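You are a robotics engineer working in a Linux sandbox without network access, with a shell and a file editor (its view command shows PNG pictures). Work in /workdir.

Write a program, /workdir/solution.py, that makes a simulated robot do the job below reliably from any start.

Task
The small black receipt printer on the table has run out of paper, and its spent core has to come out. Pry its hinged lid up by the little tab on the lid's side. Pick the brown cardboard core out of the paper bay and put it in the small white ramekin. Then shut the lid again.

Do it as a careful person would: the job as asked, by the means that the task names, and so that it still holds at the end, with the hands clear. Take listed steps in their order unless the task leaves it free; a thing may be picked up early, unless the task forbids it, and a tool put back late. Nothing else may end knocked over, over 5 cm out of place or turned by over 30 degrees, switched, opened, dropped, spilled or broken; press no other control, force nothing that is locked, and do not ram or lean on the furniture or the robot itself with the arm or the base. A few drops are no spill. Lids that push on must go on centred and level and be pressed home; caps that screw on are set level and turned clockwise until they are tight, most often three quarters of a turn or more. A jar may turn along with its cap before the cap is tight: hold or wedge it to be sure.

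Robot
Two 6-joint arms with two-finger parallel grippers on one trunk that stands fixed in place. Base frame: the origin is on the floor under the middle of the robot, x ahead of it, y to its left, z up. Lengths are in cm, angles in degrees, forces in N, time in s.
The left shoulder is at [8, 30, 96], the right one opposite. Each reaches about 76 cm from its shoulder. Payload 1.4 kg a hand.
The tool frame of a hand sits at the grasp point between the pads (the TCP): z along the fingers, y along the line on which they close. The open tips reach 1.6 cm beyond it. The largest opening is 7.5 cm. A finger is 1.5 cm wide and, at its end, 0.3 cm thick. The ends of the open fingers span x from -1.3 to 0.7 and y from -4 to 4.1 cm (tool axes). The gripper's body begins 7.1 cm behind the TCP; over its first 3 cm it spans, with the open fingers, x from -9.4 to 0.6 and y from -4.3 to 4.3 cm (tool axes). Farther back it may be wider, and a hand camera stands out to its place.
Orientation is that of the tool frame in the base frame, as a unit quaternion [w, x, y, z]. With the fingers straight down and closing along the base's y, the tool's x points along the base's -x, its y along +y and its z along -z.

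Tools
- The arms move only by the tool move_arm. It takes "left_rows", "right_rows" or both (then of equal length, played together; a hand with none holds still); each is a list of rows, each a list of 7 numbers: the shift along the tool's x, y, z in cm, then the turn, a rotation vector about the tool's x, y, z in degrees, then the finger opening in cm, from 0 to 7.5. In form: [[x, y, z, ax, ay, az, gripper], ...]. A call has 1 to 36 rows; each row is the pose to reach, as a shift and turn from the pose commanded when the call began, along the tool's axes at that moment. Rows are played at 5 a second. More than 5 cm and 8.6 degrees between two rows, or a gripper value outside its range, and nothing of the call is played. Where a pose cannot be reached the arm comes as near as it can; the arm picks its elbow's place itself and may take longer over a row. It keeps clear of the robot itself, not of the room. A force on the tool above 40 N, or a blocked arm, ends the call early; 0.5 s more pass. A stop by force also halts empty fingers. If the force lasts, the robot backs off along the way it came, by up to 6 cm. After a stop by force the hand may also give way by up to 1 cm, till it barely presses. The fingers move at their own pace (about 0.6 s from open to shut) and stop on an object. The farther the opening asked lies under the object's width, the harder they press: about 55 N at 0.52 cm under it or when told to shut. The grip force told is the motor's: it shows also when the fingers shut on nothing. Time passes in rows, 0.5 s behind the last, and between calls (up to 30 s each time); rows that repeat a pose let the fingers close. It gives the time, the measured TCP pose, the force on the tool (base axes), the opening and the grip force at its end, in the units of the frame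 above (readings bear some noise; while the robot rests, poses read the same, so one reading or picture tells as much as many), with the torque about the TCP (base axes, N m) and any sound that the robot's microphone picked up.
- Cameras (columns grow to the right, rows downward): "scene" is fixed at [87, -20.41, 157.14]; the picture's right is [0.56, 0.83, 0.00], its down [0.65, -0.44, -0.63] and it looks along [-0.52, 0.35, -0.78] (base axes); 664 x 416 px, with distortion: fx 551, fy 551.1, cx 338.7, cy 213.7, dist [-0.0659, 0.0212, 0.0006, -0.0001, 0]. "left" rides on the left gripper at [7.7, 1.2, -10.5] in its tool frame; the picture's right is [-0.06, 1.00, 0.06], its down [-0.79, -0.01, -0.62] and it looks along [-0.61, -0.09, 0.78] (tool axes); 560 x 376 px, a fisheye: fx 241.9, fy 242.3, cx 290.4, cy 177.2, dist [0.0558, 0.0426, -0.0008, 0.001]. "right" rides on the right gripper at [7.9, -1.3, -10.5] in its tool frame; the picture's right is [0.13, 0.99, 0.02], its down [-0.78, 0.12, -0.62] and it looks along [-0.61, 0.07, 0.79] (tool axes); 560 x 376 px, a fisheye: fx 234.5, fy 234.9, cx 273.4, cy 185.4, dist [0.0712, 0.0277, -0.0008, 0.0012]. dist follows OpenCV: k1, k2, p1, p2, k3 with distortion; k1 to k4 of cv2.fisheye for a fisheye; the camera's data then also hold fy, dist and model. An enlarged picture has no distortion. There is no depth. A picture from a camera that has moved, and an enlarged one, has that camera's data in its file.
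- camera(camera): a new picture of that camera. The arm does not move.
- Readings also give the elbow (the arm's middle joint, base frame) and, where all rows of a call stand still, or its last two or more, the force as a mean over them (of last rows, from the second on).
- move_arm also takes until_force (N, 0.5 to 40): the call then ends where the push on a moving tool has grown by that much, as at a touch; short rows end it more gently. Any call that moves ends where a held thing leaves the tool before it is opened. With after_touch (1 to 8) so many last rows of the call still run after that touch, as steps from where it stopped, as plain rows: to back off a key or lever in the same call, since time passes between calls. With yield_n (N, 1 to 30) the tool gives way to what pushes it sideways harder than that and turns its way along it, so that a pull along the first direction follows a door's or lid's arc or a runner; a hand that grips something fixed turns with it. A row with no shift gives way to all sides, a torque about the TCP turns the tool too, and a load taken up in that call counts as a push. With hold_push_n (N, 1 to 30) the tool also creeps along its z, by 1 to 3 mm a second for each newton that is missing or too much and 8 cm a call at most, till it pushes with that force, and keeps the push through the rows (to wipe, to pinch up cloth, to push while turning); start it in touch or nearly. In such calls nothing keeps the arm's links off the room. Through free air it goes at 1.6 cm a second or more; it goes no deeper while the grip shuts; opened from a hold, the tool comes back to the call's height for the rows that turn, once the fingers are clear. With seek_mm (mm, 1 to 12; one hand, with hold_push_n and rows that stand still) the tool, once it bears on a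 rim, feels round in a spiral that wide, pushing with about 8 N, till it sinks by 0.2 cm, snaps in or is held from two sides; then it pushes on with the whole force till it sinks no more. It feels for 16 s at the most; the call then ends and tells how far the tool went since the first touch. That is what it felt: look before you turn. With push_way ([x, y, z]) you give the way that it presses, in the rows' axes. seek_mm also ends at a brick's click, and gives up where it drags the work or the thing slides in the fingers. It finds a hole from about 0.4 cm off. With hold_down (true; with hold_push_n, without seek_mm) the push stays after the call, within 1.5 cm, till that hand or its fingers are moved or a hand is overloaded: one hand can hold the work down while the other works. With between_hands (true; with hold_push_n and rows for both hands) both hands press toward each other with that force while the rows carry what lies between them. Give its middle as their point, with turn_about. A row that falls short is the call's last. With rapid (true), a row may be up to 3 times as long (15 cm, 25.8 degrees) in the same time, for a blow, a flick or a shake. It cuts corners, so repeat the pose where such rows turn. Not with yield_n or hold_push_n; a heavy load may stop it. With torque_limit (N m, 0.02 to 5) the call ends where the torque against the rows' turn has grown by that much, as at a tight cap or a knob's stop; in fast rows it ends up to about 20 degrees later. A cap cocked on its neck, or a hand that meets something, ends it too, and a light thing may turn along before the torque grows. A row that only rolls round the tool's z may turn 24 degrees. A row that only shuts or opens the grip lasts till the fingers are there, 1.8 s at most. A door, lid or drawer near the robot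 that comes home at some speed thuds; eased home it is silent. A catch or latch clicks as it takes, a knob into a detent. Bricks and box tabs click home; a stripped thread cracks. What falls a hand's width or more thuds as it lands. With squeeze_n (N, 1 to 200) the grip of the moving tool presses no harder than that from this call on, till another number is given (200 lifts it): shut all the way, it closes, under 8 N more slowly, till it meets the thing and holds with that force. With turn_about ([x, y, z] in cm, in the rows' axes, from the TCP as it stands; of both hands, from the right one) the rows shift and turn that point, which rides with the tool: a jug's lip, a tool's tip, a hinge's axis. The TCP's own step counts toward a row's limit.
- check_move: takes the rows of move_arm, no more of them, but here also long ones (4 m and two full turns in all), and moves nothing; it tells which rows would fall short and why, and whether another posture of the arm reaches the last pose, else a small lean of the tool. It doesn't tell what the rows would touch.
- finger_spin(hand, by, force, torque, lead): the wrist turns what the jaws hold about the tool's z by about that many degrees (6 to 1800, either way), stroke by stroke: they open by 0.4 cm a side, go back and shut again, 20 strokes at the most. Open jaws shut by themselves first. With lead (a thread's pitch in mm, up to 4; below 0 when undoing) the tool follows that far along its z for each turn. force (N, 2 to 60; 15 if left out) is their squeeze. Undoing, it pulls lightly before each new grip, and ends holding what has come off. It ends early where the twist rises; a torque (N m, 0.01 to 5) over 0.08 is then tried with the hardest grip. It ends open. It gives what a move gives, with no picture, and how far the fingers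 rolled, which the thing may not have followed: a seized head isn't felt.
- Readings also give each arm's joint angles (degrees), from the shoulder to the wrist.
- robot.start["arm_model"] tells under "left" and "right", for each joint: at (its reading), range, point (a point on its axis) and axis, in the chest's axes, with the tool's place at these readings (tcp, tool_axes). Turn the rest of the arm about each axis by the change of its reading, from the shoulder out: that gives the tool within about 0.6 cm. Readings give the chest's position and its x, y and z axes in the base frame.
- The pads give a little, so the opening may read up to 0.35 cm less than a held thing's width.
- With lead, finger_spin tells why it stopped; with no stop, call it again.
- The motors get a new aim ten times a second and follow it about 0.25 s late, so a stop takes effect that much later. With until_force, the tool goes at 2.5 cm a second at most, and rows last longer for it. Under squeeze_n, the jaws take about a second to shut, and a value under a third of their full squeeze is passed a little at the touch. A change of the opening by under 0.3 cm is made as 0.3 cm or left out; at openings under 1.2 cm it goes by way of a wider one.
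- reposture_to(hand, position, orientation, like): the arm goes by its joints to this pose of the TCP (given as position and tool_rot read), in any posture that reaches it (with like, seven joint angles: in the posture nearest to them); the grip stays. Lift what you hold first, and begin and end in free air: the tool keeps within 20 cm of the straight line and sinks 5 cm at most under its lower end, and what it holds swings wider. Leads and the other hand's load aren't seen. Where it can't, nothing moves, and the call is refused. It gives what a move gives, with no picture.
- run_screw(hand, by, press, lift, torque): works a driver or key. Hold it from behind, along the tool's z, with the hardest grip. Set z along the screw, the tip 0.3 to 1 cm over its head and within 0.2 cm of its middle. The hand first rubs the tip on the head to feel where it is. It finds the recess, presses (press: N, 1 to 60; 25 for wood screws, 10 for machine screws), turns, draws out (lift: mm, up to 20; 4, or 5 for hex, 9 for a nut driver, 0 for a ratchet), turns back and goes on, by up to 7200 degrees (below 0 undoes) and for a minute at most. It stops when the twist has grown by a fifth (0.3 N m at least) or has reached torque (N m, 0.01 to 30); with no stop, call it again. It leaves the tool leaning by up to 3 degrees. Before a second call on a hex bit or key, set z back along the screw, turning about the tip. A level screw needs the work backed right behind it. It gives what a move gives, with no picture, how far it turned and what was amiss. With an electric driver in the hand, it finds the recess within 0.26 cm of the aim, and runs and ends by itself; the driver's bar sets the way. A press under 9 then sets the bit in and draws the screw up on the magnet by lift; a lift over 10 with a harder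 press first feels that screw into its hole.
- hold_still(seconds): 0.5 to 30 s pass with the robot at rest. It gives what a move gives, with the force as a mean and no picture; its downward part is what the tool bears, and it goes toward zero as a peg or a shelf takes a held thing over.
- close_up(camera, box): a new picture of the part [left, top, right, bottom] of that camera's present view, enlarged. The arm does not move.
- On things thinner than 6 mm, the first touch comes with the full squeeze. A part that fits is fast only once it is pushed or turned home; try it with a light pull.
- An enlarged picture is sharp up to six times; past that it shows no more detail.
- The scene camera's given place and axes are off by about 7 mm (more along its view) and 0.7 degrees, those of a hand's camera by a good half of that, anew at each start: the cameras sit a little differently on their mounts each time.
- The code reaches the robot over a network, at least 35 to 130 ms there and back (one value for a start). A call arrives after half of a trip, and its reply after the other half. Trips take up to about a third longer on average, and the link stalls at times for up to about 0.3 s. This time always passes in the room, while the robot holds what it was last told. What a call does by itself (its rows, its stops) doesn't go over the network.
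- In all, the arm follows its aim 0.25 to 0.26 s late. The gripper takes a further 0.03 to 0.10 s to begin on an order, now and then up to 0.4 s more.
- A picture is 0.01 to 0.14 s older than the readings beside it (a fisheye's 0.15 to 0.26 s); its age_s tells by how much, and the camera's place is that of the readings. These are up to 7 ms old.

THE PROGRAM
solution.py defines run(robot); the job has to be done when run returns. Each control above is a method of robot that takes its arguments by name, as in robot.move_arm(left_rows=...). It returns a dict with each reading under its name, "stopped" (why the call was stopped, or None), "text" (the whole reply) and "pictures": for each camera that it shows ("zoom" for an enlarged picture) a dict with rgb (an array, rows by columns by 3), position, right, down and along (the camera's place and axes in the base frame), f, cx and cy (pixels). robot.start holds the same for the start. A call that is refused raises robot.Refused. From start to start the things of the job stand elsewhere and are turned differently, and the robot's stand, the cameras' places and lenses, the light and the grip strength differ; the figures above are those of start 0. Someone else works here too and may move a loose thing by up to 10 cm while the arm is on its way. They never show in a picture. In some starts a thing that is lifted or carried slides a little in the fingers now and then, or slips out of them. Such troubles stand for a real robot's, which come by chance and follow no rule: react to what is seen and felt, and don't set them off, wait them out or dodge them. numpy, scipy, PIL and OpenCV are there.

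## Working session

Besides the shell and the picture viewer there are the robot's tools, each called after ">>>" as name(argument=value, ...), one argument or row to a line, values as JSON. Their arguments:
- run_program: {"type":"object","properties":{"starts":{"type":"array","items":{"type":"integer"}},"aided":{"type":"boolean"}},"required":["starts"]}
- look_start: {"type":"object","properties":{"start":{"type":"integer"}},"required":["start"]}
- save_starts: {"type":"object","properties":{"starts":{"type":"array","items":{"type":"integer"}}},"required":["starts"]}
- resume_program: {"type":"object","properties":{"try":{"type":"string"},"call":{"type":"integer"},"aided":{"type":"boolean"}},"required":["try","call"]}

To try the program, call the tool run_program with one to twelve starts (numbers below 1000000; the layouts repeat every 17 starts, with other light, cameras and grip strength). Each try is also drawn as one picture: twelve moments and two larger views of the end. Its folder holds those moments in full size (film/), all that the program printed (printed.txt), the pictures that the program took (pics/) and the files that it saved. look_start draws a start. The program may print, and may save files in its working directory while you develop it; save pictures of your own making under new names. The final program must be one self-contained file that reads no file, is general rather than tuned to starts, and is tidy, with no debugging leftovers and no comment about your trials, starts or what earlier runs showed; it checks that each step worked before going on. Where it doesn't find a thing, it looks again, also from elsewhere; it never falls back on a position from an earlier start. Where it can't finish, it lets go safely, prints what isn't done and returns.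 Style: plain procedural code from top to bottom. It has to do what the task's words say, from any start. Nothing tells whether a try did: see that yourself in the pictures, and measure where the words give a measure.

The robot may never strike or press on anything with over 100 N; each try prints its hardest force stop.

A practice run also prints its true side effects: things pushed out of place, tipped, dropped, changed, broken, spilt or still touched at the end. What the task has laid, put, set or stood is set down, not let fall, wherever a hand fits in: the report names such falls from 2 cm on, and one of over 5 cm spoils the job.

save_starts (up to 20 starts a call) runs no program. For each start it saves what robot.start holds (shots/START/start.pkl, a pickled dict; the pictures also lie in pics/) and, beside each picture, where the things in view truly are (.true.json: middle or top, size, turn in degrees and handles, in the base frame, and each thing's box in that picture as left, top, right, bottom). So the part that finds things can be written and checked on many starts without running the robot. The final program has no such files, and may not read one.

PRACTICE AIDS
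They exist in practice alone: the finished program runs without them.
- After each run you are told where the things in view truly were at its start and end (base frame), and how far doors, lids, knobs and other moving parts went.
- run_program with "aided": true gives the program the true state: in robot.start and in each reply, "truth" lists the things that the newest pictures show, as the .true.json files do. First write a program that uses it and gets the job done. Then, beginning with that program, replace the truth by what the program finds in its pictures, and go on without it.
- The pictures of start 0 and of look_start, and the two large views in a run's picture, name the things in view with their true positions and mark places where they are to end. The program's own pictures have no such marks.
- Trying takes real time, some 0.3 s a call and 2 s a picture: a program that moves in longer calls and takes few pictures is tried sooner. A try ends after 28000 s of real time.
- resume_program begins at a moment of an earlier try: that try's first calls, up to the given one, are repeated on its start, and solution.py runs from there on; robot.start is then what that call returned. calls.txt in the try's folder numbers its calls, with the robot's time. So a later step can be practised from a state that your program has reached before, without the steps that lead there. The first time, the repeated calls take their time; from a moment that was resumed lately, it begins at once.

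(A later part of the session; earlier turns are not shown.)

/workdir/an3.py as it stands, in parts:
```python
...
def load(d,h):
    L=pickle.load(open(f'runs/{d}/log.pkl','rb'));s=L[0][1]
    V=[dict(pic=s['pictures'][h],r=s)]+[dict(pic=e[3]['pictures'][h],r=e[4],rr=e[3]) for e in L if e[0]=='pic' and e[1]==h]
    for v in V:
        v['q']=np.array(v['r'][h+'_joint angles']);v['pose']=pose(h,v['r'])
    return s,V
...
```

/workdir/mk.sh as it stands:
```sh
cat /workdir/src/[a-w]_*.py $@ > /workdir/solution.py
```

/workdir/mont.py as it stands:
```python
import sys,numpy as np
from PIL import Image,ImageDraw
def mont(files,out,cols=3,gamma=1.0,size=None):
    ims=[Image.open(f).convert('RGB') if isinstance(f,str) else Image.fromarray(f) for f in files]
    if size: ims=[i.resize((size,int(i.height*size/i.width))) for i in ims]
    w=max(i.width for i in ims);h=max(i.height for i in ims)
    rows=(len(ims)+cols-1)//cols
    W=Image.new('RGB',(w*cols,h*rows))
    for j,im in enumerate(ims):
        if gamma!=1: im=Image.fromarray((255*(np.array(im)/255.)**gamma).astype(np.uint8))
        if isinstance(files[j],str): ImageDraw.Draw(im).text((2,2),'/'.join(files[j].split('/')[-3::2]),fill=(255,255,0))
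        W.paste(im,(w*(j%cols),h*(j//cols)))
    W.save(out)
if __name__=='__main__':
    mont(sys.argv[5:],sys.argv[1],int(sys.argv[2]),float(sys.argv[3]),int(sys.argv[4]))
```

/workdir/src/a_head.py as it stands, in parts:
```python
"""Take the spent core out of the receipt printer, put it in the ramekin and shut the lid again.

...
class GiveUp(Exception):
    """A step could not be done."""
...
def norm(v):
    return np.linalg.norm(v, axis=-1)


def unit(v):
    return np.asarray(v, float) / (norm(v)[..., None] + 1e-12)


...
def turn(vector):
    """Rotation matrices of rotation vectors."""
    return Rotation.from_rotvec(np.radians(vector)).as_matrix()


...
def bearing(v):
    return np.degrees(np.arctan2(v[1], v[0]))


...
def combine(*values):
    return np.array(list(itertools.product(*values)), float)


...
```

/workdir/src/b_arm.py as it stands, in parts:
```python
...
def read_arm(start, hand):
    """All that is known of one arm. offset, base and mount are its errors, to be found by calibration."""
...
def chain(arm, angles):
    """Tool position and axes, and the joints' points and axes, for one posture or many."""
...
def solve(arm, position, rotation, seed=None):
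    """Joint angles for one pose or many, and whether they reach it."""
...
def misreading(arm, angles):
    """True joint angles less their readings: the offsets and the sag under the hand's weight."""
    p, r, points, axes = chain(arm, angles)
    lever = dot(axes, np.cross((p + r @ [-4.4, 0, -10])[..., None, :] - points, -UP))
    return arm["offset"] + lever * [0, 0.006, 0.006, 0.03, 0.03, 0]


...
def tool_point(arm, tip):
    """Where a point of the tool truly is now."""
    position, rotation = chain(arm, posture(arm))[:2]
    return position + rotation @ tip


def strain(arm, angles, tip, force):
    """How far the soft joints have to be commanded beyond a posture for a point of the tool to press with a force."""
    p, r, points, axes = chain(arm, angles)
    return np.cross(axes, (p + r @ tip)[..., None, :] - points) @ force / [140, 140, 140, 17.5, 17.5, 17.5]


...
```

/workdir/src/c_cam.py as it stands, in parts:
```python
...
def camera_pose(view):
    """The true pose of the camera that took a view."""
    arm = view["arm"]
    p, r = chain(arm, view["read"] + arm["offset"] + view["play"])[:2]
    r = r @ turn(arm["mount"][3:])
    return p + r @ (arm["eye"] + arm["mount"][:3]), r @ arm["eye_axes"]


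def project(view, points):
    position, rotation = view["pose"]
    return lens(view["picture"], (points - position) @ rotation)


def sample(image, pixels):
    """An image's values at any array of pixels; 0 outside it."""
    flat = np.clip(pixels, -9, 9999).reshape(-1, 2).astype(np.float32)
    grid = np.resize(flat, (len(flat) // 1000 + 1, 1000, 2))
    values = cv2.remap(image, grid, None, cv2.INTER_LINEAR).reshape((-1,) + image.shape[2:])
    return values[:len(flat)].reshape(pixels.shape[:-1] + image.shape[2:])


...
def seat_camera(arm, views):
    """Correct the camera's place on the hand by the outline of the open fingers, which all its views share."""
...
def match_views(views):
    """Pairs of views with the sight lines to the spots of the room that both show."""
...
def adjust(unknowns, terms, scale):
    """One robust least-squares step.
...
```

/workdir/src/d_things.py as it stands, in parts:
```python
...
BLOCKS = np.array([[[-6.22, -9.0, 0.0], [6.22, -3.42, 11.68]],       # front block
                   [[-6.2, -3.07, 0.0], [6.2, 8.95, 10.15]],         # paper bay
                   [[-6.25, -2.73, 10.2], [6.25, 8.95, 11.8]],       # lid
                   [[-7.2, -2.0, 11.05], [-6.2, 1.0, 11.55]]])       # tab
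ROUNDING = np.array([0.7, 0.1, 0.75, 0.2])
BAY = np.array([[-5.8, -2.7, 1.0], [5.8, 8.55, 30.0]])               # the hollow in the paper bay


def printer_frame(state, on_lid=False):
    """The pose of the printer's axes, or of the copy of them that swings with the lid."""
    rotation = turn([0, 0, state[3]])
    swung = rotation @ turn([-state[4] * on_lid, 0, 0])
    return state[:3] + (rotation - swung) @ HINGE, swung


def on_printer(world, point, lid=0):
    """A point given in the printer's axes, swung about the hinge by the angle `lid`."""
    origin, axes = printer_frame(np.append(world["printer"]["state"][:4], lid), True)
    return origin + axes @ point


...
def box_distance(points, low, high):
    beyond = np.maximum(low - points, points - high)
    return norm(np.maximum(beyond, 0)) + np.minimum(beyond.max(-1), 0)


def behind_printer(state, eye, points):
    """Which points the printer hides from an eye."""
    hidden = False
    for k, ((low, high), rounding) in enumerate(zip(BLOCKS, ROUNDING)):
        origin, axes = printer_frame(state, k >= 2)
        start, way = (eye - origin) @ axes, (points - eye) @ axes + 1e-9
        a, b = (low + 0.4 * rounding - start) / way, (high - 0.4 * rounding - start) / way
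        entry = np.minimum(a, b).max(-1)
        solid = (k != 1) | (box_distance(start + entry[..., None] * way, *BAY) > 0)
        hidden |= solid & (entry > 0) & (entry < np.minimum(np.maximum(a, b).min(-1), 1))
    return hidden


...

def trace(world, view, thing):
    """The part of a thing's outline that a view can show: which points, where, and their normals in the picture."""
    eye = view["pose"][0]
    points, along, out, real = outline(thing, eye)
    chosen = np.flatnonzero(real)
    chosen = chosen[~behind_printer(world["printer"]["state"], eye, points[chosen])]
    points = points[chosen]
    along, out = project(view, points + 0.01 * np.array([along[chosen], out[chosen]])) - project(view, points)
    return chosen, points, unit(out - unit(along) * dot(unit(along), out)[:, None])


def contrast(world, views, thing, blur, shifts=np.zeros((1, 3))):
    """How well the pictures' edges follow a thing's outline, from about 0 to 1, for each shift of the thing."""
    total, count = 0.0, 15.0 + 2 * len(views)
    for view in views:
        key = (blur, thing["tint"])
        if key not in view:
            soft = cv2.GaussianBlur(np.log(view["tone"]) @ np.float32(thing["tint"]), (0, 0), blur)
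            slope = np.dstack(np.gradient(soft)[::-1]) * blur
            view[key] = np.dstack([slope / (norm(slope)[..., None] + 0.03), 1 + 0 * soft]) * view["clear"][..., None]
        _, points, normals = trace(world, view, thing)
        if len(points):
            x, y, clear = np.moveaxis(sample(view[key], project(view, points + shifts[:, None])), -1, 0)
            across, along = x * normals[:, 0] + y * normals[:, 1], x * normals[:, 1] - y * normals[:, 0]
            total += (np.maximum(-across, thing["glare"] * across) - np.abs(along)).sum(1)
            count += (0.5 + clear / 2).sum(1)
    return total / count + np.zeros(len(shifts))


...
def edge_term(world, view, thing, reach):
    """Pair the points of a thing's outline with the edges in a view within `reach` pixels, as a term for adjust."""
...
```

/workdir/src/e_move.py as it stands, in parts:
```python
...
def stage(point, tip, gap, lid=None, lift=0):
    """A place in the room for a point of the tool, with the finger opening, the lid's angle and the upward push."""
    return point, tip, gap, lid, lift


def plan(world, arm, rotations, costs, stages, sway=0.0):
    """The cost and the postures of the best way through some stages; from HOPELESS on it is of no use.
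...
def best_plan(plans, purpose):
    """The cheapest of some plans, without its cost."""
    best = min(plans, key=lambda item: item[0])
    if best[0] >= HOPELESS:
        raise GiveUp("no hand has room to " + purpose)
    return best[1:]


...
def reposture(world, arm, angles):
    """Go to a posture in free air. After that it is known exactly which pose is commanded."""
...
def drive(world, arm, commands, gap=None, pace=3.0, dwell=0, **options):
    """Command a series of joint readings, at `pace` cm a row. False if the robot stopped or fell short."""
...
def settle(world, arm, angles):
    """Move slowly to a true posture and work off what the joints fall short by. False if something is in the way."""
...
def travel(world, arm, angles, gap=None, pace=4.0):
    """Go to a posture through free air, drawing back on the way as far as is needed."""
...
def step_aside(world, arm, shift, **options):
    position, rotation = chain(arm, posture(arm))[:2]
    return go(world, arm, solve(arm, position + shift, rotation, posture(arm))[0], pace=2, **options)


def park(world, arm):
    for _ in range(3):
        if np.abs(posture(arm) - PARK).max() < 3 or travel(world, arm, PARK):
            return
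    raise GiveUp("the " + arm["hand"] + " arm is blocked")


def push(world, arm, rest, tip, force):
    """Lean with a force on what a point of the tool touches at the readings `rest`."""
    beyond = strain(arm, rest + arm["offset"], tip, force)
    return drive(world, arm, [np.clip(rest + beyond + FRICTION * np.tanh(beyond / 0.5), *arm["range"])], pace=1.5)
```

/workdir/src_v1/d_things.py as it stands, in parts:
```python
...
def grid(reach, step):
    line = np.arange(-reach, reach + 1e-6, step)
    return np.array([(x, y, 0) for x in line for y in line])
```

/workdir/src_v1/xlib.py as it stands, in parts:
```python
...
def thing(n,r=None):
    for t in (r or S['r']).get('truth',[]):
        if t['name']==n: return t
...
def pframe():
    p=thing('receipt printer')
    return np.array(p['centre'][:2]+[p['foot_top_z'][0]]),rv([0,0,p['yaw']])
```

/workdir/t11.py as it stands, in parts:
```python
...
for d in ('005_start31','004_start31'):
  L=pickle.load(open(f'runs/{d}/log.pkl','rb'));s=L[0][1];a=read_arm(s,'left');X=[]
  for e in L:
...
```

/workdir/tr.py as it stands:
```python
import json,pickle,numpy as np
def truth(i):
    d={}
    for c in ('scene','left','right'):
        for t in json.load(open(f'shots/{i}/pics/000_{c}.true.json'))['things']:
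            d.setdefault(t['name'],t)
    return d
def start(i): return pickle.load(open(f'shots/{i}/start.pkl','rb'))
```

```bash
cd /workdir && python3 - <<'E'
def sub(f,a,b,n=1):
    s=open(f).read();assert a in s,(f,a);open(f,'w').write(s.replace(a,b))
f='src/d_things.py'
sub(f,'''def trace(world, view, thing):
    """The part of a thing's outline that a view can show: which points, where, and their normals in the picture."""''','''def trace(world, view, thing, hidden_too=False):
    """The part of a thing's outline that a view can show: which points, where, and their normals in the picture."""''')
sub(f,'chosen = chosen[~behind_printer(world["printer"]["state"], eye, points[chosen])]','chosen = chosen[hidden_too | ~behind_printer(world["printer"]["state"], eye, points[chosen])]')
sub(f,'''        _, points, normals = trace(world, view, thing)
        if len(points):
            x, y, clear = np.moveaxis(sample(view[key], project(view, points + shifts[:, None])), -1, 0)
''','''        _, points, normals = trace(world, view, thing, thing is not world["printer"])
        if len(points):
            points = points + shifts[:, None]
            values = sample(view[key], project(view, points))
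            if thing is not world["printer"]:
                values[behind_printer(world["printer"]["state"], view["pose"][0], points)] = 0
            x, y, clear = np.moveaxis(values, -1, 0)
''')
sub(f,'''        start, way = (eye - origin) @ axes, (points - eye) @ axes + 1e-9
        a, b = (low + 0.4 * rounding - start) / way, (high - 0.4 * rounding - start) / way
        entry = np.minimum(a, b).max(-1)
        solid = (k != 1) | (box_distance(start + entry[..., None] * way, *BAY) > 0)
        hidden |= solid & (entry > 0) & (entry < np.minimum(np.maximum(a, b).min(-1), 1))
    return hidden
''','''        start, way = (eye - origin) @ axes, axes.T @ (points - eye).reshape(-1, 3).T + 1e-9
        a, b = (low + 0.4 * rounding - start)[:, None] / way, (high - 0.4 * rounding - start)[:, None] / way
        entry = np.minimum(a, b).max(0)
        hit = (entry > 0) & (entry < np.minimum(np.maximum(a, b).min(0), 1))
        if k == 1:
            hit[hit] = box_distance(start + (entry[hit] * way[:, hit]).T, *BAY) > 0
        hidden |= hit
    return hidden.reshape(points.shape[:-1])
''')
E
cat > src/f_find.py <<'E'


# ---------------------------------------------------------------- finding

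SURVEY = [(-45, 36, 0, 38), (-12, 36, 35, 35), (-20, 48, -25, 31), (-30, 58, -85, 31),     # heading, dip, roll and
          (-24, 29, -90, 34), (-55, 37, -75, 32), (-63, 39, -15, 32)]                      # distance, left hand
FROM_SIDE = [(30, 35, 30), (0, 55, 30), (-20, 45, 40), (15, 70, 36)]      # outward swing, dip and distance
FROM_ABOVE = [(0, 65, 24), (25, 80, 26), (-20, 55, 34), (30, 45, 34)]
SIGHT = turn([0, -17, 0])               # its z is the way, in tool axes, that the fingers leave the camera free
PLAY = [0.12, 0.1, 0.12, 0.12, 0.12, 0.2]


def search(world, views, thing, states, shifts, blur):
    """Give a thing the best of some states, each tried with some shifts. Returns its contrast."""
    best = -np.inf, None
    for state in states:
        thing["state"] = np.array(state, float)
        scores = contrast(world, views, thing, blur, shifts)
        thing["state"][:3] += shifts[scores.argmax()]
        best = max(best, (scores.max(), thing["state"]), key=lambda item: item[0])
    thing["state"] = best[1]
    return best[0]


def fit(world, views, thing, spread, reaches=(8, 5, 3, 2)):
    """Draw a thing's outline onto the nearest edges. Returns its contrast."""
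    unknowns = [(thing, "state", thing["state"].copy(), spread)]
    if thing is world["printer"]:
        unknowns += [(view, "play", 0, PLAY) for view in views]
    for reach in reaches:
        adjust(unknowns, [edge_term(world, view, thing, reach) for view in views], 1.5 * reach)
    return contrast(world, views, thing, 1)[0]


def calibrate(world, views, terms, scale, unknowns=()):
    """One step toward the arms' true offsets. An arm's base is set so that its tool reads right at the start."""
    unknowns = [*unknowns] + [(view, "play", 0, PLAY) for view in views]
    for arm in world["arms"]:
        base = arm["base"] + arm["tcp"] - chain(arm, arm["at"] + misreading(arm, arm["at"]))[0]
        unknowns += [(arm, "offset", 0, [0.4, 0.4, 0.4, 3, 3, 3]), (arm, "base", base, [0.2] * 3),
                     (arm, "mount", 0, [0.05, 0.03, 0.07, 0.3, 0.3, 0.3])]
    adjust(unknowns, terms, scale)


def survey(world, target):
    """Pictures of the table around a point, from all sides that the hands reach."""
    views = []
    for arm in world["arms"]:
        side = SIDE[arm["hand"]]
        own = [look(world, arm)]
        for heading, dip, roll, distance in SURVEY:
            sight = aim([side * heading, dip, side * roll])
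            rotation = sight @ SIGHT.T
            angles, reached = solve(arm, target - distance * sight[:, 2] - rotation @ arm["eye"], rotation)
            if reached:
                go(world, arm, angles, pace=4, dwell=1)
                own.append(look(world, arm))
        go(world, arm, PARK, pace=4)
        seat_camera(arm, own)
        views += own[1:]
    return views


def locate_printer(world, views, states, reach):
    """Look for the printer within reach of some states, and measure it and its lid's angle. True if it is there."""
    printer = world["printer"]
    search(world, views, printer, states, grid(reach, 1.5), 4)
    fit(world, views, printer, [3, 3, printer["height spread"], 9, 5], (14, 10, 7, 5))
    search(world, views, printer, [(*printer["state"][:4], lid) for lid in range(0, 97, 3)], grid(1, 0.5), 2)
    score = fit(world, views, printer, [3, 3, printer["height spread"], 9, 5])
    note("printer", score, printer["state"])
    return score > 0.24


def locate_ramekin(world, views):
    """Look for the ramekin all over the table. True if it is found."""
    ramekin, table = world["ramekin"], world["printer"]["state"][2]
    places = combine((36, 51, 66), range(-30, 31, 15))
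    search(world, views, ramekin, [(x, y, table, 0, 0, 4.2, 4.05) for x, y in places], grid(7.5, 0.75), 2)
    score = fit(world, views, ramekin, [2, 2, 0.01, 0.01, 0.01, 0.4, 0.3], (6, 4, 3, 2))
    note("ramekin", score, ramekin["state"])
    return score > 0.15


def find_things(world):
    """Calibrate the arms and find the printer and the ramekin."""
    printer, views = world["printer"], []
    for arm in world["arms"]:
        reposture(world, arm, PARK)
    for target in ([56, 0, 83], [52, 15, 85], [52, -15, 85]):
        views += survey(world, np.array(target))
        matches = [(match_misses, pair) for pair in match_views(views)]
        for scale in (30, 10, 4, 2) if matches else ():
            calibrate(world, views, matches, scale)
        if locate_printer(world, views, combine((48, 64), (-26, -10, 6, 22), [75], range(-170, 0, 10), [0]), 7.5):
            for reach in (3, 2):
                edges = [edge_term(world, view, printer, reach) for view in views]
                calibrate(world, views, matches + edges, reach, [(printer, "state", printer["state"], [3] * 5)])
            printer["height spread"] = 0.01
            if not locate_ramekin(world, views):
                inspect(world)
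            return
        printer["state"] = None
    raise GiveUp("the printer is not to be seen")


def look_at(world, arm, target, swing, dip, distance):
    """A free view of a point, from about that far round toward the arm's own side, that steep and that far."""
    heading = bearing(target - arm["points"][0]) - SIDE[arm["hand"]] * swing
    ways = combine(range(-60, 61, 15), range(25, 86, 10), (-70, -35, 0, 35, 70))
    sights = aim(ways + [heading, 0, 0])
    costs = (((ways - [0, dip, 0]) / [45, 20, 140]) ** 2).sum(1)
    costs += 9 * behind_printer(world["printer"]["state"], target, target - distance * sights[:, :, 2])
    cost, postures = plan(world, arm, sights @ SIGHT.T, costs, [stage(target, arm["eye"] + distance * SIGHT[:, 2], WIDE)])
    if cost < HOPELESS:
        travel(world, arm, postures[0], WIDE)
    view = look(world, arm)
    park(world, arm)
    return view


def relocate(world, views):
    """Measure the printer and the ramekin anew, wherever they may have been moved. True if both are seen."""
    printer, ramekin = world["printer"], world["ramekin"]
    before = printer["state"].copy(), ramekin["state"].copy()
    x, y, z, yaw, lid = printer["state"]
    states = combine([x], [y], [z], yaw + np.arange(-30, 31, 10), [lid, *range(0, 96, 19)])
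    if locate_printer(world, views, states, 10.5) and locate_ramekin(world, views):
        return True
    printer["state"], ramekin["state"] = before
    return False


def inspect(world):
    """Look at the printer from both sides, and from elsewhere till it and the ramekin are seen."""
    views = []
    for vantage in FROM_SIDE:
        views += [look_at(world, arm, on_printer(world, [-3, 0, 13]), *vantage) for arm in world["arms"]]
        if relocate(world, views):
            return
    raise GiveUp("the printer or the ramekin is not to be seen")


def core_states(world, middle, elevations):
    """States of the core in all headings, with its middle over a point of the surface that it rests on."""
    length, radius = world["core"]["size"]
    axes = [UP] + [aim([heading, -elevation, 0])[:, 2] for elevation in elevations
                   for heading in range(0, 360 if elevation else 180, 15)]
    return [(*middle - length / 2 * axis * [1, 1, 0] + radius * norm(axis[:2]) * UP, *length * axis, radius)
            for axis in axes]


def locate_core(world, views, everywhere):
    """Look for the core standing in the bay or in the ramekin, or else any way up anywhere. True if it is found."""
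    core, ramekin = world["core"], world["ramekin"]["state"][:3] + FLOOR * UP
    bay = on_printer(world, [0, 3, BAY[0, 2]])
    places = [(bay, 5, []), (ramekin, 2.5, [])]
    if everywhere:
        places = [(bay, 5, [0, 45]), (ramekin, 2.5, [30, 50]), (on_printer(world, [0, -6, BLOCKS[0, 1, 2]]), 5, [0])]
        places += [(on_printer(world, [x, y, 0]), 12, [0]) for x, y in combine((-32, -8, 16), (-16, 8))]
    found = []
    for middle, reach, elevations in places:
        search(world, views, core, core_states(world, middle, elevations), grid(reach, 0.3 + reach / 30), 2.5)
        lean = 0.1 if core["state"][5] > 0.99 * norm(core["state"][3:6]) else 0.7
        found.append((fit(world, views, core, [1, 1, 0.05, lean, lean, 0.5, 0.1]), core["state"]))
    score, core["state"] = max(found, key=lambda item: item[0])
    note("core", [round(item[0], 2) for item in found], core["state"])
    if score < 0.22:
        core["state"] = None
    return core["state"] is not None


def find_core(world, target):
    """Look down at a point, from more and more places till the core is seen."""
    views = []
    for vantage in FROM_ABOVE:
        views += [look_at(world, arm, target, *vantage) for arm in world["arms"]]
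        relocate(world, views)
        if locate_core(world, views, len(views) > 2):
            return
    raise GiveUp("the core is not to be seen")


def has_moved(world, arms, thing):
    """A quick look whether a thing has left its place. A doubt that has been cleared is not raised again."""
    shifts = grid(4, 0.5)
    scores = contrast(world, [look(world, arm) for arm in arms], thing, 2, shifts)
    note("moved?", scores[norm(shifts) < 0.8].max(), scores[norm(shifts) > 1.4].max(), shifts[scores.argmax()])
    if scores[norm(shifts) < 0.8].max() > max(0.1, 0.9 * scores.max()):
        return False
    doubted, thing["doubted"] = thing.get("doubted", np.inf), thing["state"][:3].copy()
    return norm(doubted - thing["doubted"]) > 0.7
E
cat > src/g_job.py <<'E'


# ---------------------------------------------------------------- opening the lid

HOOK = np.array([0.5, 3.78, 1.45])       # the corner of an open finger that goes under the tab
TIPS = np.array([0.3, 0.0, 1.6])         # the fingertips of a nearly shut hand
GRIP = np.array([-0.2, 0.0, 0.95])       # where the core's axis passes between the pads
NARROW = 1.5                             # finger opening for pressing
HARDEST = 30                             # N, for prying and pressing


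def pressing_ways(arm, point):
    """Tool rotations for leaning on a point from above, with their costs."""
    ways = combine(range(-45, 46, 15), range(25, 86, 10), range(-90, 91, 45))
    return aim(ways + [bearing(point - arm["points"][0]), 0, 0]), (((ways - [0, 75, 0]) / [90, 40, 200]) ** 2).sum(1)


def plan_prying(world):
    """Postures of the left hand beside and under the tab, and of the right hand above and on the front block."""
    left, right = world["arms"]
    ways = combine(range(20, 86, 5), range(0, 26, 5), [-90])
    stages = [stage(on_printer(world, [-10, -2.5, 9.9]), HOOK, WIDE),
              stage(on_printer(world, [-6.3, -0.3, 9.9]), HOOK, WIDE, lift=HARDEST)]
    costs = (((ways - [45, 0, -90]) / 30) ** 2).sum(1)
    prying, = best_plan([plan(world, left, aim(ways + [world["printer"]["state"][3], 0, 0]), costs, stages)],
                        "reach the tab")
    left["sweep"] = prying[1] + np.linspace(0, strain(left, prying[1], HOOK, HARDEST * UP), 5)
    plans = []
    for x in (-3, 0.5):
        spot = on_printer(world, [x, -6.2, BLOCKS[0, 1, 2]])
        stages = [stage(spot + 4 * UP, TIPS, NARROW), stage(spot, TIPS, NARROW, 15),
                  stage(spot, TIPS, NARROW, 40, -HARDEST)]
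        rotations, costs = pressing_ways(right, spot)
        plans.append(plan(world, right, rotations, costs + (x > 0), stages))
    left["sweep"] = []
    holding, = best_plan(plans, "hold the printer down")
    return prying, holding


def pry_lid(world):
    """Hold the printer down with the right hand and lift the tab with the left, harder and harder, till it gives."""
    left, right = world["arms"]
    inward = printer_frame(world["printer"]["state"])[1][:, 0]
    prying, holding = plan_prying(world)
    if not (travel(world, left, prying[0], WIDE) and travel(world, right, holding[0], NARROW)):
        return
    if has_moved(world, world["arms"], world["printer"]):
        return
    if settle(world, left, prying[1]) and settle(world, right, holding[1]):
        holder_rest, hold = right["read"], 4
        push(world, right, holder_rest, TIPS, -hold * UP)
        step_aside(world, left, 0.9 * UP)
        rest, level = left["read"], tool_point(left, HOOK)[2]
        for force in range(2, HARDEST + 1, 2):
            if tool_point(right, TIPS)[2] < level - 1:
                break
            if hold < min(force + 4, HARDEST):
                hold = min(force + 10, HARDEST)
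                push(world, right, holder_rest, TIPS, -hold * UP)
            pushed = push(world, left, rest, HOOK, force * UP + inward)
            world["catch"] = force
            if not pushed or tool_point(left, HOOK)[2] > level + 3:
                break
        note("pried", world["catch"], hold, tool_point(left, HOOK)[2] - level, tool_point(right, TIPS)[2] - level)
        if tool_point(left, HOOK)[2] < level + 3:
            drive(world, left, [rest], pace=2)
        step_aside(world, left, -5 * inward)
        drive(world, right, [holder_rest], pace=2)
    else:
        go(world, left, prying[0], pace=1)
    go(world, right, holding[0])


def swing_lid(world):
    """Bring the freed lid upright by its tab."""
    arm, (yaw, lid) = world["left"], world["printer"]["state"][3:]
    ways = combine(range(20, 111, 5), range(-20, 21, 10), (-90, -75))
    path = [(-9.5, 9.8, lid), (-6.4, 9.8, lid), *[(-6.4, 10.9, a) for a in np.linspace(lid, 91, 6)], (-10, 8, 91)]
    stages = [stage(on_printer(world, [x, -0.5, z], angle), HOOK, WIDE, angle) for x, z, angle in path]
    costs = (((ways - [50, 0, -90]) / [40, 25, 40]) ** 2).sum(1)
    postures, = best_plan([plan(world, arm, aim(ways + [yaw, 0, 0]), costs, stages, 25)], "swing the lid up")
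    if travel(world, arm, postures[0], WIDE) and not has_moved(world, [arm], world["printer"]):
        go(world, arm, postures[2:] if settle(world, arm, postures[1]) else postures[0], pace=1)


def clear_hands(world):
    for arm in world["arms"]:
        park(world, arm)


def open_lid(world):
    for attempt in range(8):
        lid = world["printer"]["state"][4]
        if lid > 84 - attempt:
            return
        if lid < 5:
            pry_lid(world)
        else:
            swing_lid(world)
        clear_hands(world)
        inspect(world)
    raise GiveUp("the lid does not come up")


# ---------------------------------------------------------------- moving the core

def ways_round(axis, slant):
    """Tool rotations all round the core's axis that close across it, with the fingers at a slant to it."""
    return aim([bearing(axis), -np.degrees(np.arcsin(axis[2])), 0]) @ aim(combine(range(0, 360, 10), [90 - slant], [0]))


def plan_setting(world, arm, slant, grip_height):
    """Postures high above, just above and in the ramekin. The core is to stand, or else to lean on the rim."""
    length, radius = world["core"]["size"]
    floor = world["ramekin"]["state"][:3] + FLOOR * UP
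    plans = []
    for elevation in (90, 60, 40):
        axes = aim(combine(range(0, 360, 30) if elevation < 90 else [0], [-elevation], [0]))[:, :, 2]
        rotations = np.concatenate([ways_round(unit(axis), slant) for axis in axes])
        points = floor + axes * [-length / 2, -length / 2, 0] + radius * norm(axes[0, :2]) * UP + grip_height * axes
        points = np.repeat(points, len(rotations) // len(axes), 0)
        stages = [stage(points + rise * UP, GRIP, 2 * radius + 1.8) for rise in (CARRY - FLOOR, 6, 0)]
        plans.append(plan(world, arm, rotations, (90 - elevation) / 5, stages))
        if plans[-1][0] < HOPELESS or abs(slant) < 40:
            break
    return plans[-1]


def core_balls(world, slant, grip_height):
    """Balls that cover the held core, in tool axes."""
    length, radius = world["core"]["size"]
    axis = UP @ aim([0, 90 - slant, 0])
    return [(*GRIP + (level - grip_height) * axis, radius, 0.5) for level in np.linspace(radius, length - radius, 6)]


def plan_taking(world):
    """The hand and the grip that do best both for taking the core and for setting it down, and the postures."""
    state, (length, radius) = world["core"]["state"], world["core"]["size"]
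    foot, axis = state[:3], unit(state[3:6])
    if axis[2] > 0.8:
        grips = itertools.product([(foot, axis)], (-15, 0, 10, 20, 30, 40), (3, 2))
    else:
        grips = itertools.product([(foot, axis), (foot + length * axis, -axis)], range(-105, 106, 15), (length / 2, 2))
    lift = max(world["printer"]["state"][2] + CARRY - foot[2], 6)
    plans = []
    for ((foot, axis), slant, depth), arm in itertools.product(grips, world["arms"]):
        rotations = ways_round(axis, slant)
        rotations = rotations[(rotations[:, 2, 2] < -0.6) & (np.abs(rotations[:, 2, 1]) < 0.4)]
        if len(rotations):
            stages = [stage(foot + (length - depth) * axis + rise * UP, GRIP, 2 * radius + 2.4) for rise in (lift, 5, 0)]
            cost, postures = plan(world, arm, rotations, 0.5 * (depth < 3), stages)
            if cost < min([HOPELESS] + [item[0] for item in plans]):
                cost += plan_setting(world, arm, slant, length - depth)[0]
                plans.append((cost, arm, slant, length - depth, postures))
    return best_plan(plans + [(HOPELESS,)], "take the core")


def holds_core(world, arm):
    return world["reply"][arm["hand"] + "_finger_gap"] > 1.2


def set_core_down(world, arm, slant, grip_height):
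    """Carry the core to the ramekin, looking whether that is still there, and set it on its floor."""
    for _ in range(4):
        (high, above, inside), = best_plan([plan_setting(world, arm, slant, grip_height)], "set the core down")
        arrived = travel(world, arm, high, pace=2) and holds_core(world, arm) and settle(world, arm, above)
        if arrived and holds_core(world, arm) and not has_moved(world, [arm], world["ramekin"]):
            settle(world, arm, inside)
            note("set", tool_point(arm, GRIP) - chain(arm, inside)[0] - chain(arm, inside)[1] @ GRIP)
            push(world, arm, arm["read"], GRIP, -0.7 * UP)
            drive(world, arm, [arm["read"]], gap=2 * world["core"]["size"][1] + 1.8, dwell=3)
            go(world, arm, [above, high], pace=1.5)
            return
        if not holds_core(world, arm):
            return
        go(world, arm, high, pace=2, dwell=1)
        views = [look(world, arm)]
        for vantage in FROM_SIDE[::-1]:
            views.append(look_at(world, world[OTHER[arm["hand"]]], world["ramekin"]["state"][:3] + 4 * UP, *vantage))
            if relocate(world, views):
                break
    raise GiveUp("the ramekin cannot be reached")


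def carry_core(world):
    """Take the core and bring it to the ramekin. Returns where it is likely to be after that."""
    core = world["core"]
    core["size"] = norm(core["state"][3:6]), core["state"][6]
    top = core["state"][:3] + core["state"][3:6]
    arm, slant, grip_height, (high, above, around) = plan_taking(world)
    note("take", arm["hand"], slant, grip_height, around)
    arrived = travel(world, arm, high, 2 * core["size"][1] + 2.4) and settle(world, arm, above)
    if arrived and not has_moved(world, [arm], core) and settle(world, arm, around):
        drive(world, arm, [arm["command"]], gap=0, dwell=6, squeeze_n=8)
        note("grip", world["reply"][arm["hand"] + "_finger_gap"], world["reply"][arm["hand"] + "_finger_force"])
        if holds_core(world, arm):
            core["state"], arm["load"] = None, core_balls(world, slant, grip_height)
            go(world, arm, [above, high], pace=1.5)
            if holds_core(world, arm):
                set_core_down(world, arm, slant, grip_height)
            arm["load"] = []
            return np.append(tool_point(arm, GRIP)[:2], top[2])
        drive(world, arm, [arm["command"]], gap=2 * core["size"][1] + 2.4, dwell=2)
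    go(world, arm, [above, high], pace=1.5)
    return top


def core_in_ramekin(world):
    core, ramekin = world["core"]["state"], world["ramekin"]["state"]
    lowest = core[2] + min(core[5], 0)
    return norm(core[:2] + core[3:5] / 2 - ramekin[:2]) < ramekin[6] - 1 and lowest < ramekin[2] + ramekin[5] - 1


def move_core(world):
    find_core(world, on_printer(world, [0, 3, 10.5]))
    for _ in range(6):
        place = carry_core(world)
        clear_hands(world)
        find_core(world, place)
        if core_in_ramekin(world):
            return
    raise GiveUp("the core does not get into the ramekin")


# ---------------------------------------------------------------- shutting the lid

def plan_shutting(world):
    """Postures that reach over the lid's free edge, draw it down and end on top of it."""
    lid = world["printer"]["state"][4]
    plans = []
    for arm in world["arms"]:
        x = -2.5 * SIDE[arm["hand"]]
        behind = on_printer(world, [x, -1.8, 13.5], lid)
        stages = [stage(behind + 4 * UP, TIPS, NARROW), stage(behind, TIPS, NARROW, max(lid - 3, 0))]
        stages += [stage(on_printer(world, [x, -1.2, 12], angle), TIPS, NARROW, angle - 12)
                   for angle in np.arange(lid - 12, 12, -18)]
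        stages.append(stage(on_printer(world, [x, -1.2, 11.9]), TIPS, NARROW, 0, -HARDEST))
        plans.append((*plan(world, arm, *pressing_ways(arm, behind), stages, 25), arm))
    return best_plan(plans, "shut the lid")


def shut_lid(world):
    force = world["catch"] + 4
    for _ in range(5):
        postures, arm = plan_shutting(world)
        note("shut", arm["hand"], postures[1], postures[-1])
        if travel(world, arm, postures[0], NARROW) and not has_moved(world, [arm], world["printer"]):
            if go(world, arm, postures[1:], pace=1):
                rest = arm["command"]
                note("down", tool_point(arm, TIPS) - on_printer(world, [0, 0, 0]))
                push(world, arm, rest, TIPS, -4 * UP)
                note("down", tool_point(arm, TIPS) - on_printer(world, [0, 0, 0]))
                if abs(tool_point(arm, TIPS)[2] - on_printer(world, BLOCKS[2, 1])[2]) < 1.5:
                    push(world, arm, rest, TIPS, -min(force, HARDEST) * UP)
                    note("down", tool_point(arm, TIPS) - on_printer(world, [0, 0, 0]))
                    force += 8
                drive(world, arm, [rest], pace=2)
            step_aside(world, arm, 5 * UP)
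        clear_hands(world)
        inspect(world)
        if world["printer"]["state"][4] < 1.5:
            return
    raise GiveUp("the lid does not stay shut")


# ---------------------------------------------------------------- the job

def make_world(robot):
    """All that is known of the robot and the things. tint weighs the colours so that a thing stands out."""
    world = {hand: read_arm(robot.start, hand) for hand in HANDS}
    world.update(robot=robot, reply=robot.start, arms=[world[hand] for hand in HANDS], catch=12,
                 printer={"state": None, "tint": (-0.33, -0.33, -0.33), "glare": 0.8, "height spread": 2},
                 ramekin={"state": None, "tint": (0.33, 0.33, 0.33), "glare": 0.3, "taper": 0.9, "lip": 0.4},
                 core={"state": None, "tint": (1, 0, -0.8), "glare": 0, "taper": 1, "lip": 0, "size": (7.7, 1.1)})
    return world


def let_go(world):
    pass


def run(robot):
    world = make_world(robot)
    steps = [(find_things, "find the printer and the ramekin"), (open_lid, "open the lid"),
             (move_core, "put the core in the ramekin"), (shut_lid, "shut the lid")]
    for number, (step, _) in enumerate(steps):
        try:
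            step(world)
        except (GiveUp, robot.Refused) as trouble:
            let_go(world)
            print(f"Stopped: {trouble}. Not done: " + ", ".join(words for _, words in steps[number:]) + ".")
            return
    print("Done: the core is in the ramekin and the lid is shut.")
E
python3 - <<'E'
def sub(f,a,b,n=1):
    s=open(f).read();assert a in s,(f,a);open(f,'w').write(s.replace(a,b))
sub('/workdir/src/d_things.py','''# the hollow in the paper bay
''','''# the hollow in the paper bay
FLOOR = 0.8                                                          # of the ramekin, above its foot
''')
sub('/workdir/src/g_job.py','''HARDEST = 30 ''','''CARRY = 14                               # height of the carried core above the table
HARDEST = 30 ''')
E
cat > src/x_dev.py <<'E'


# ---- development only
import pickle,time,os
np.set_printoptions(precision=2,suppress=True,linewidth=200)
W={};LOG=[];TRUE={};T0=time.process_time()
def _truth(r):
    for t in r.get('truth',[]) if isinstance(r.get('truth'),list) else []: TRUE[t['name']]=t
def _ts():
    p=TRUE.get('receipt printer',{});c=TRUE.get('spent roll core',{})
    return 'P%s %s L%s R%s C%s %s'%(p.get('centre'),p.get('yaw'),TRUE.get('receipt printer lid',{}).get('now'),TRUE.get('ramekin',{}).get('centre'),c.get('centre'),c.get('tilt')) if TRUE else ''
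def note(*a):
    s=' '.join('%.2f'%x if isinstance(x,float) else str(x) for x in a)
    if 'w' not in W: return print('   ',s) if os.environ.get('NOTE') else None
    open('notes.txt','a').write('%5.1f c%d v%d cpu%3.0f %s | %s\n'%(W['w']['reply']['clock'],W.get('n',0),len(LOG),time.process_time()-T0,s,_ts()))
_mw=make_world
def make_world(robot):
    W['w']=_mw(robot);_truth(robot.start);return W['w']
_tr=take_reply
def take_reply(world,reply):
    _tr(world,reply);_truth(reply);W['n']=W.get('n',0)+1
    ex=[l for l in reply['text'].split('\n') if not l.startswith(('left_','right_','clock','chest','truth')) and 'allow a turn' not in l]
    if ex or reply['stopped']: note('!!',reply['stopped'],ex)
_look=look
def look(world,arm):
    v=_look(world,arm);W['n']=W.get('n',0)+1
    LOG.append(({k:v[k] for k in ('picture','read')}|{'clear':v['clear'].astype(bool),'hand':arm['hand']},dict(TRUE),{k:None if world[k]['state'] is None else world[k]['state'].copy() for k in ('printer','ramekin','core')}));return v
_run=run
def run(robot):
    try: _run(robot)
    finally:
        w=W['w'];note('end',w['left']['offset'],w['right']['offset'])
        pickle.dump(({k:v for k,v in w.items() if k!='robot'},LOG),open('log.pkl','wb'))
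E
cat > dev.py <<'E'
import pickle,sys,time,glob,os
from tr import *
from mont import mont
for f in sorted(glob.glob('/workdir/src/[a-w]_*.py')): exec(compile(open(f).read(),f,'exec'))
np.set_printoptions(precision=2,suppress=True,linewidth=220)
def note(*a):
    if os.environ.get('NOTE'): print('   ',' '.join('%.2f'%x if isinstance(x,float) else str(x) for x in a))
class Rob: pass
def tstate(i):
    t=truth(i if i<35 or i in(37,41) else i%17);p=t['receipt printer'];r=t['ramekin']
    return np.array(p['centre'][:2]+[p['foot_top_z'][0],p['yaw'],0.]),np.array(r['centre'][:2]+[r['foot_top_z'][0],0,0,r['size'][2],r['size'][0]/2])
def fakeworld(i):
    r=Rob();r.start=start(i);w=make_world(r);w['printer']['state'],w['ramekin']['state']=tstate(i)
    for h in HANDS: w[h]['read']=PARK.copy()
    return w
def hd(arm,q,yaw=0):
    r=chain(arm,q)[1];return (round(bearing(r[:,2])-yaw),round(np.degrees(np.arcsin(-r[2,2]))),round(np.degrees(np.arctan2(r[2,1],-r[2,0]))))
def draw(w,v,things,z=2,reach=None,gamma=.7,crop=None):
    im=(255*(v['picture']['rgb']/255.)**gamma*(.6+.4*v['clear'][...,None])).astype(np.uint8)
    im=cv2.resize(im,None,fx=z,fy=z,interpolation=cv2.INTER_CUBIC);A=[]
    for t in things:
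        if t['state'] is None: continue
        _,P,N=trace(w,v,t)
        for p in project(v,P): cv2.circle(im,tuple(np.round((p+.5)*z-.5).astype(int).tolist()),1,(0,255,0),-1);A.append(p)
        if reach:
            for p in edge_term(w,v,t,reach)[1][4]: cv2.circle(im,tuple(np.round((p+.5)*z-.5).astype(int).tolist()),1,(255,0,0),-1)
    if crop and A:
        c=(np.min(A,0)+np.max(A,0))/2*z
        im=cv2.getRectSubPix(im,crop,tuple(np.round(c)+.5))
    return im
def loadlog(d):
    w,L=pickle.load(open(f'runs/{d}/log.pkl','rb'));V=[]
    for v,tru,st in L:
        v.update(arm=w[v['hand']],play=np.zeros(6),clear=v['clear'].astype(np.float32),tone=cv2.GaussianBlur(v['picture']['rgb']+np.float32(25),(0,0),.7),true=tru,states=st)
        v['pose']=camera_pose(v);V.append(v)
    return w,V
def setstate(w,v):
    for k,s in v['states'].items(): w[k]['state']=None if s is None else s.copy()
E
cat > t12.py <<'E'
import dev
from dev import *
_bp=best_plan
C=[]
def bp(plans,purpose):
    C.append(round(float(min(p[0] for p in plans)),1));return min(plans,key=lambda p:p[0])[1:]
dev.best_plan=bp
for i in map(int,sys.argv[1:]) if sys.argv[1:] else range(17):
    w=fakeworld(i);L,R=w['arms'];pr=w['printer'];yaw=pr['state'][3];T=[time.time()];C.clear()
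    p,h=plan_prying(w);T.append(time.time())
    pr['state'][4]=85;w['core']['state']=np.r_[on_printer(w,[0,3,1.05]),0,0,7.7,1.1]
    tk=plan_taking(w);T.append(time.time())
    if tk: a,sl,gh,q=tk;st=plan_setting(w,a,sl,gh);tk=(a['hand'],sl,round(gh,1),hd(a,q[2],yaw+90),hd(a,st[1][2]))
    pr['state'][4]=95;w['core']['state']=np.r_[w['ramekin']['state'][:3]+[0,0,.8],0,0,7.7,1.1]
    q,a=plan_shutting(w);T.append(time.time())
    print(i,pr['state'][[0,1,3]],C,hd(L,p[1],yaw),hd(R,h[1]),tk,a['hand'],hd(a,q[1],yaw+90),hd(a,q[-1],yaw+90),np.diff(T).round(1))
E
export OMP_NUM_THREADS=1 OPENBLAS_NUM_THREADS=1; python3 t12.py
```

```text
0 [ 61.1  -1.8 -50. ] [0.9, 1.3, 100.0, 1.3] (35, 25, -90) (74, 45, 45) () left (-58, 35, -45) (-58, 45, -45) [1.7 1.8 1.1]
1 [ 54.1 -12.  -93. ] [0.4, 0.6, 7.2, 1.5] (35, 15, -90) (27, 45, 45) ('right', 40, 5.7, (3, 50, 0), (-10, 30, 30)) right (17, 45, 0) (17, 45, 0) [1.9 2.3 1.7]
2 [ 58.  -15.7 -93. ] [0.3, 0.7, 1.2, 103.4] (40, 15, -90) (36, 45, 45) ('right', 40, 5.7, (3, 50, 0), (40, 50, 0)) right (-2, 35, 0) (-2, 35, 0) [1.9 1.8 1.2]
3 [  56.6  -11.9 -132. ] [0.2, 0.8, 7.5, 0.5] (55, 0, -90) (12, 45, 45) ('right', 40, 5.7, (12, 50, 0), (14, 34, 34)) right (49, 45, 45) (49, 45, 45) [1.8 2.8 1.7]
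4 [ 60.3 -12.5 -88. ] [0.3, 0.6, 1.2, 106.2] (40, 15, -90) (38, 45, 45) ('right', 40, 5.7, (-2, 50, 0), (10, 50, 0)) right (-4, 25, 0) (-4, 35, 0) [1.7 1.7 1.2]
5 [ 59.5  -1.3 -86. ] [0.4, 0.6, 100.0, 212.4] (35, 15, -90) (34, 45, 45) () left (-12, 35, -90) (-27, 65, -90) [1.6 1.8 1.2]
6 [ 57.2 -12.9 -94. ] [0.3, 0.7, 1.3, 103.3] (40, 15, -90) (39, 45, 45) ('right', 40, 5.7, (4, 50, 0), (10, 50, 0)) right (1, 35, 0) (1, 35, 0) [1.9 1.7 1.2]
7 [  56.4   -6.5 -130. ] [0.2, 1.0, 9.0, 0.5] (55, 0, -90) (17, 45, 45) ('right', 40, 5.7, (90, 50, 0), (3, 25, 21)) right (52, 45, 45) (52, 45, 45) [1.5 2.  1.6]
8 [ 56.1  -4.8 -96. ] [0.2, 0.6, 7.2, 2.3] (35, 10, -90) (33, 45, 45) ('right', 40, 5.7, (6, 50, 0), (-4, 27, 26)) right (55, 25, 45) (55, 45, 45) [1.7 2.4 1.7]
9 [ 57.7 -11.8 -94. ] [0.3, 0.7, 7.2, 103.4] (40, 15, -90) (25, 45, 45) ('right', 40, 5.7, (4, 50, 0), (27, 25, -21)) right (2, 35, 0) (2, 35, 0) [1.8 2.6 1.6]
10 [ 57.4  -5.3 -95. ] [0.2, 0.6, 7.3, 2.9] (35, 10, -90) (32, 45, 45) ('right', 40, 5.7, (5, 50, 0), (26, 27, 26)) right (53, 25, 45) (53, 45, 45) [1.6 1.9 1.5]
11 [ 61.8  -0.8 -49. ] [0.9, 1.3, 100.0, 1.5] (35, 25, -90) (74, 45, 45) () left (-58, 35, -45) (-58, 45, -45) [1.4 1.5 1.2]
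12 [ 56.8 -11.7 -95. ] [0.3, 0.7, 7.2, 103.5] (40, 15, -90) (26, 45, 45) ('right', 40, 5.7, (5, 50, 0), (27, 25, -21)) right (3, 35, 0) (3, 35, 0) [1.8 2.2 1.6]
13 [ 55.8  -8.3 -96. ] [0.3, 0.6, 1.2, 2.8] (40, 15, -90) (30, 45, 45) ('right', 40, 5.7, (-4, 50, 0), (10, 50, 0)) right (52, 25, 45) (52, 45, 45) [1.7 1.7 1.3]
14 [ 57.   -5.8 -89. ] [0.4, 0.6, 1.2, 104.5] (35, 15, -90) (31, 45, 45) ('right', 40, 5.7, (-1, 50, 0), (40, 50, 0)) right (18, 35, 0) (18, 35, 0) [1.6 1.6 1.2]
15 [ 54.4 -14.8 -96. ] [0.3, 0.7, 7.2, 1.3] (40, 15, -90) (39, 45, 45) ('right', 40, 5.7, (-4, 50, 0), (-10, 30, 30)) right (1, 45, 0) (1, 45, 0) [1.8 2.2 1.6]
16 [ 54.4  -9.2 -89. ] [0.5, 0.7, 0.7, 2.7] (40, 20, -90) (44, 45, 45) ('right', 30, 4.7, (-1, 60, 0), (30, 60, 0)) right (46, 35, 45) (46, 45, 45) [2.1 1.7 1.3]
```

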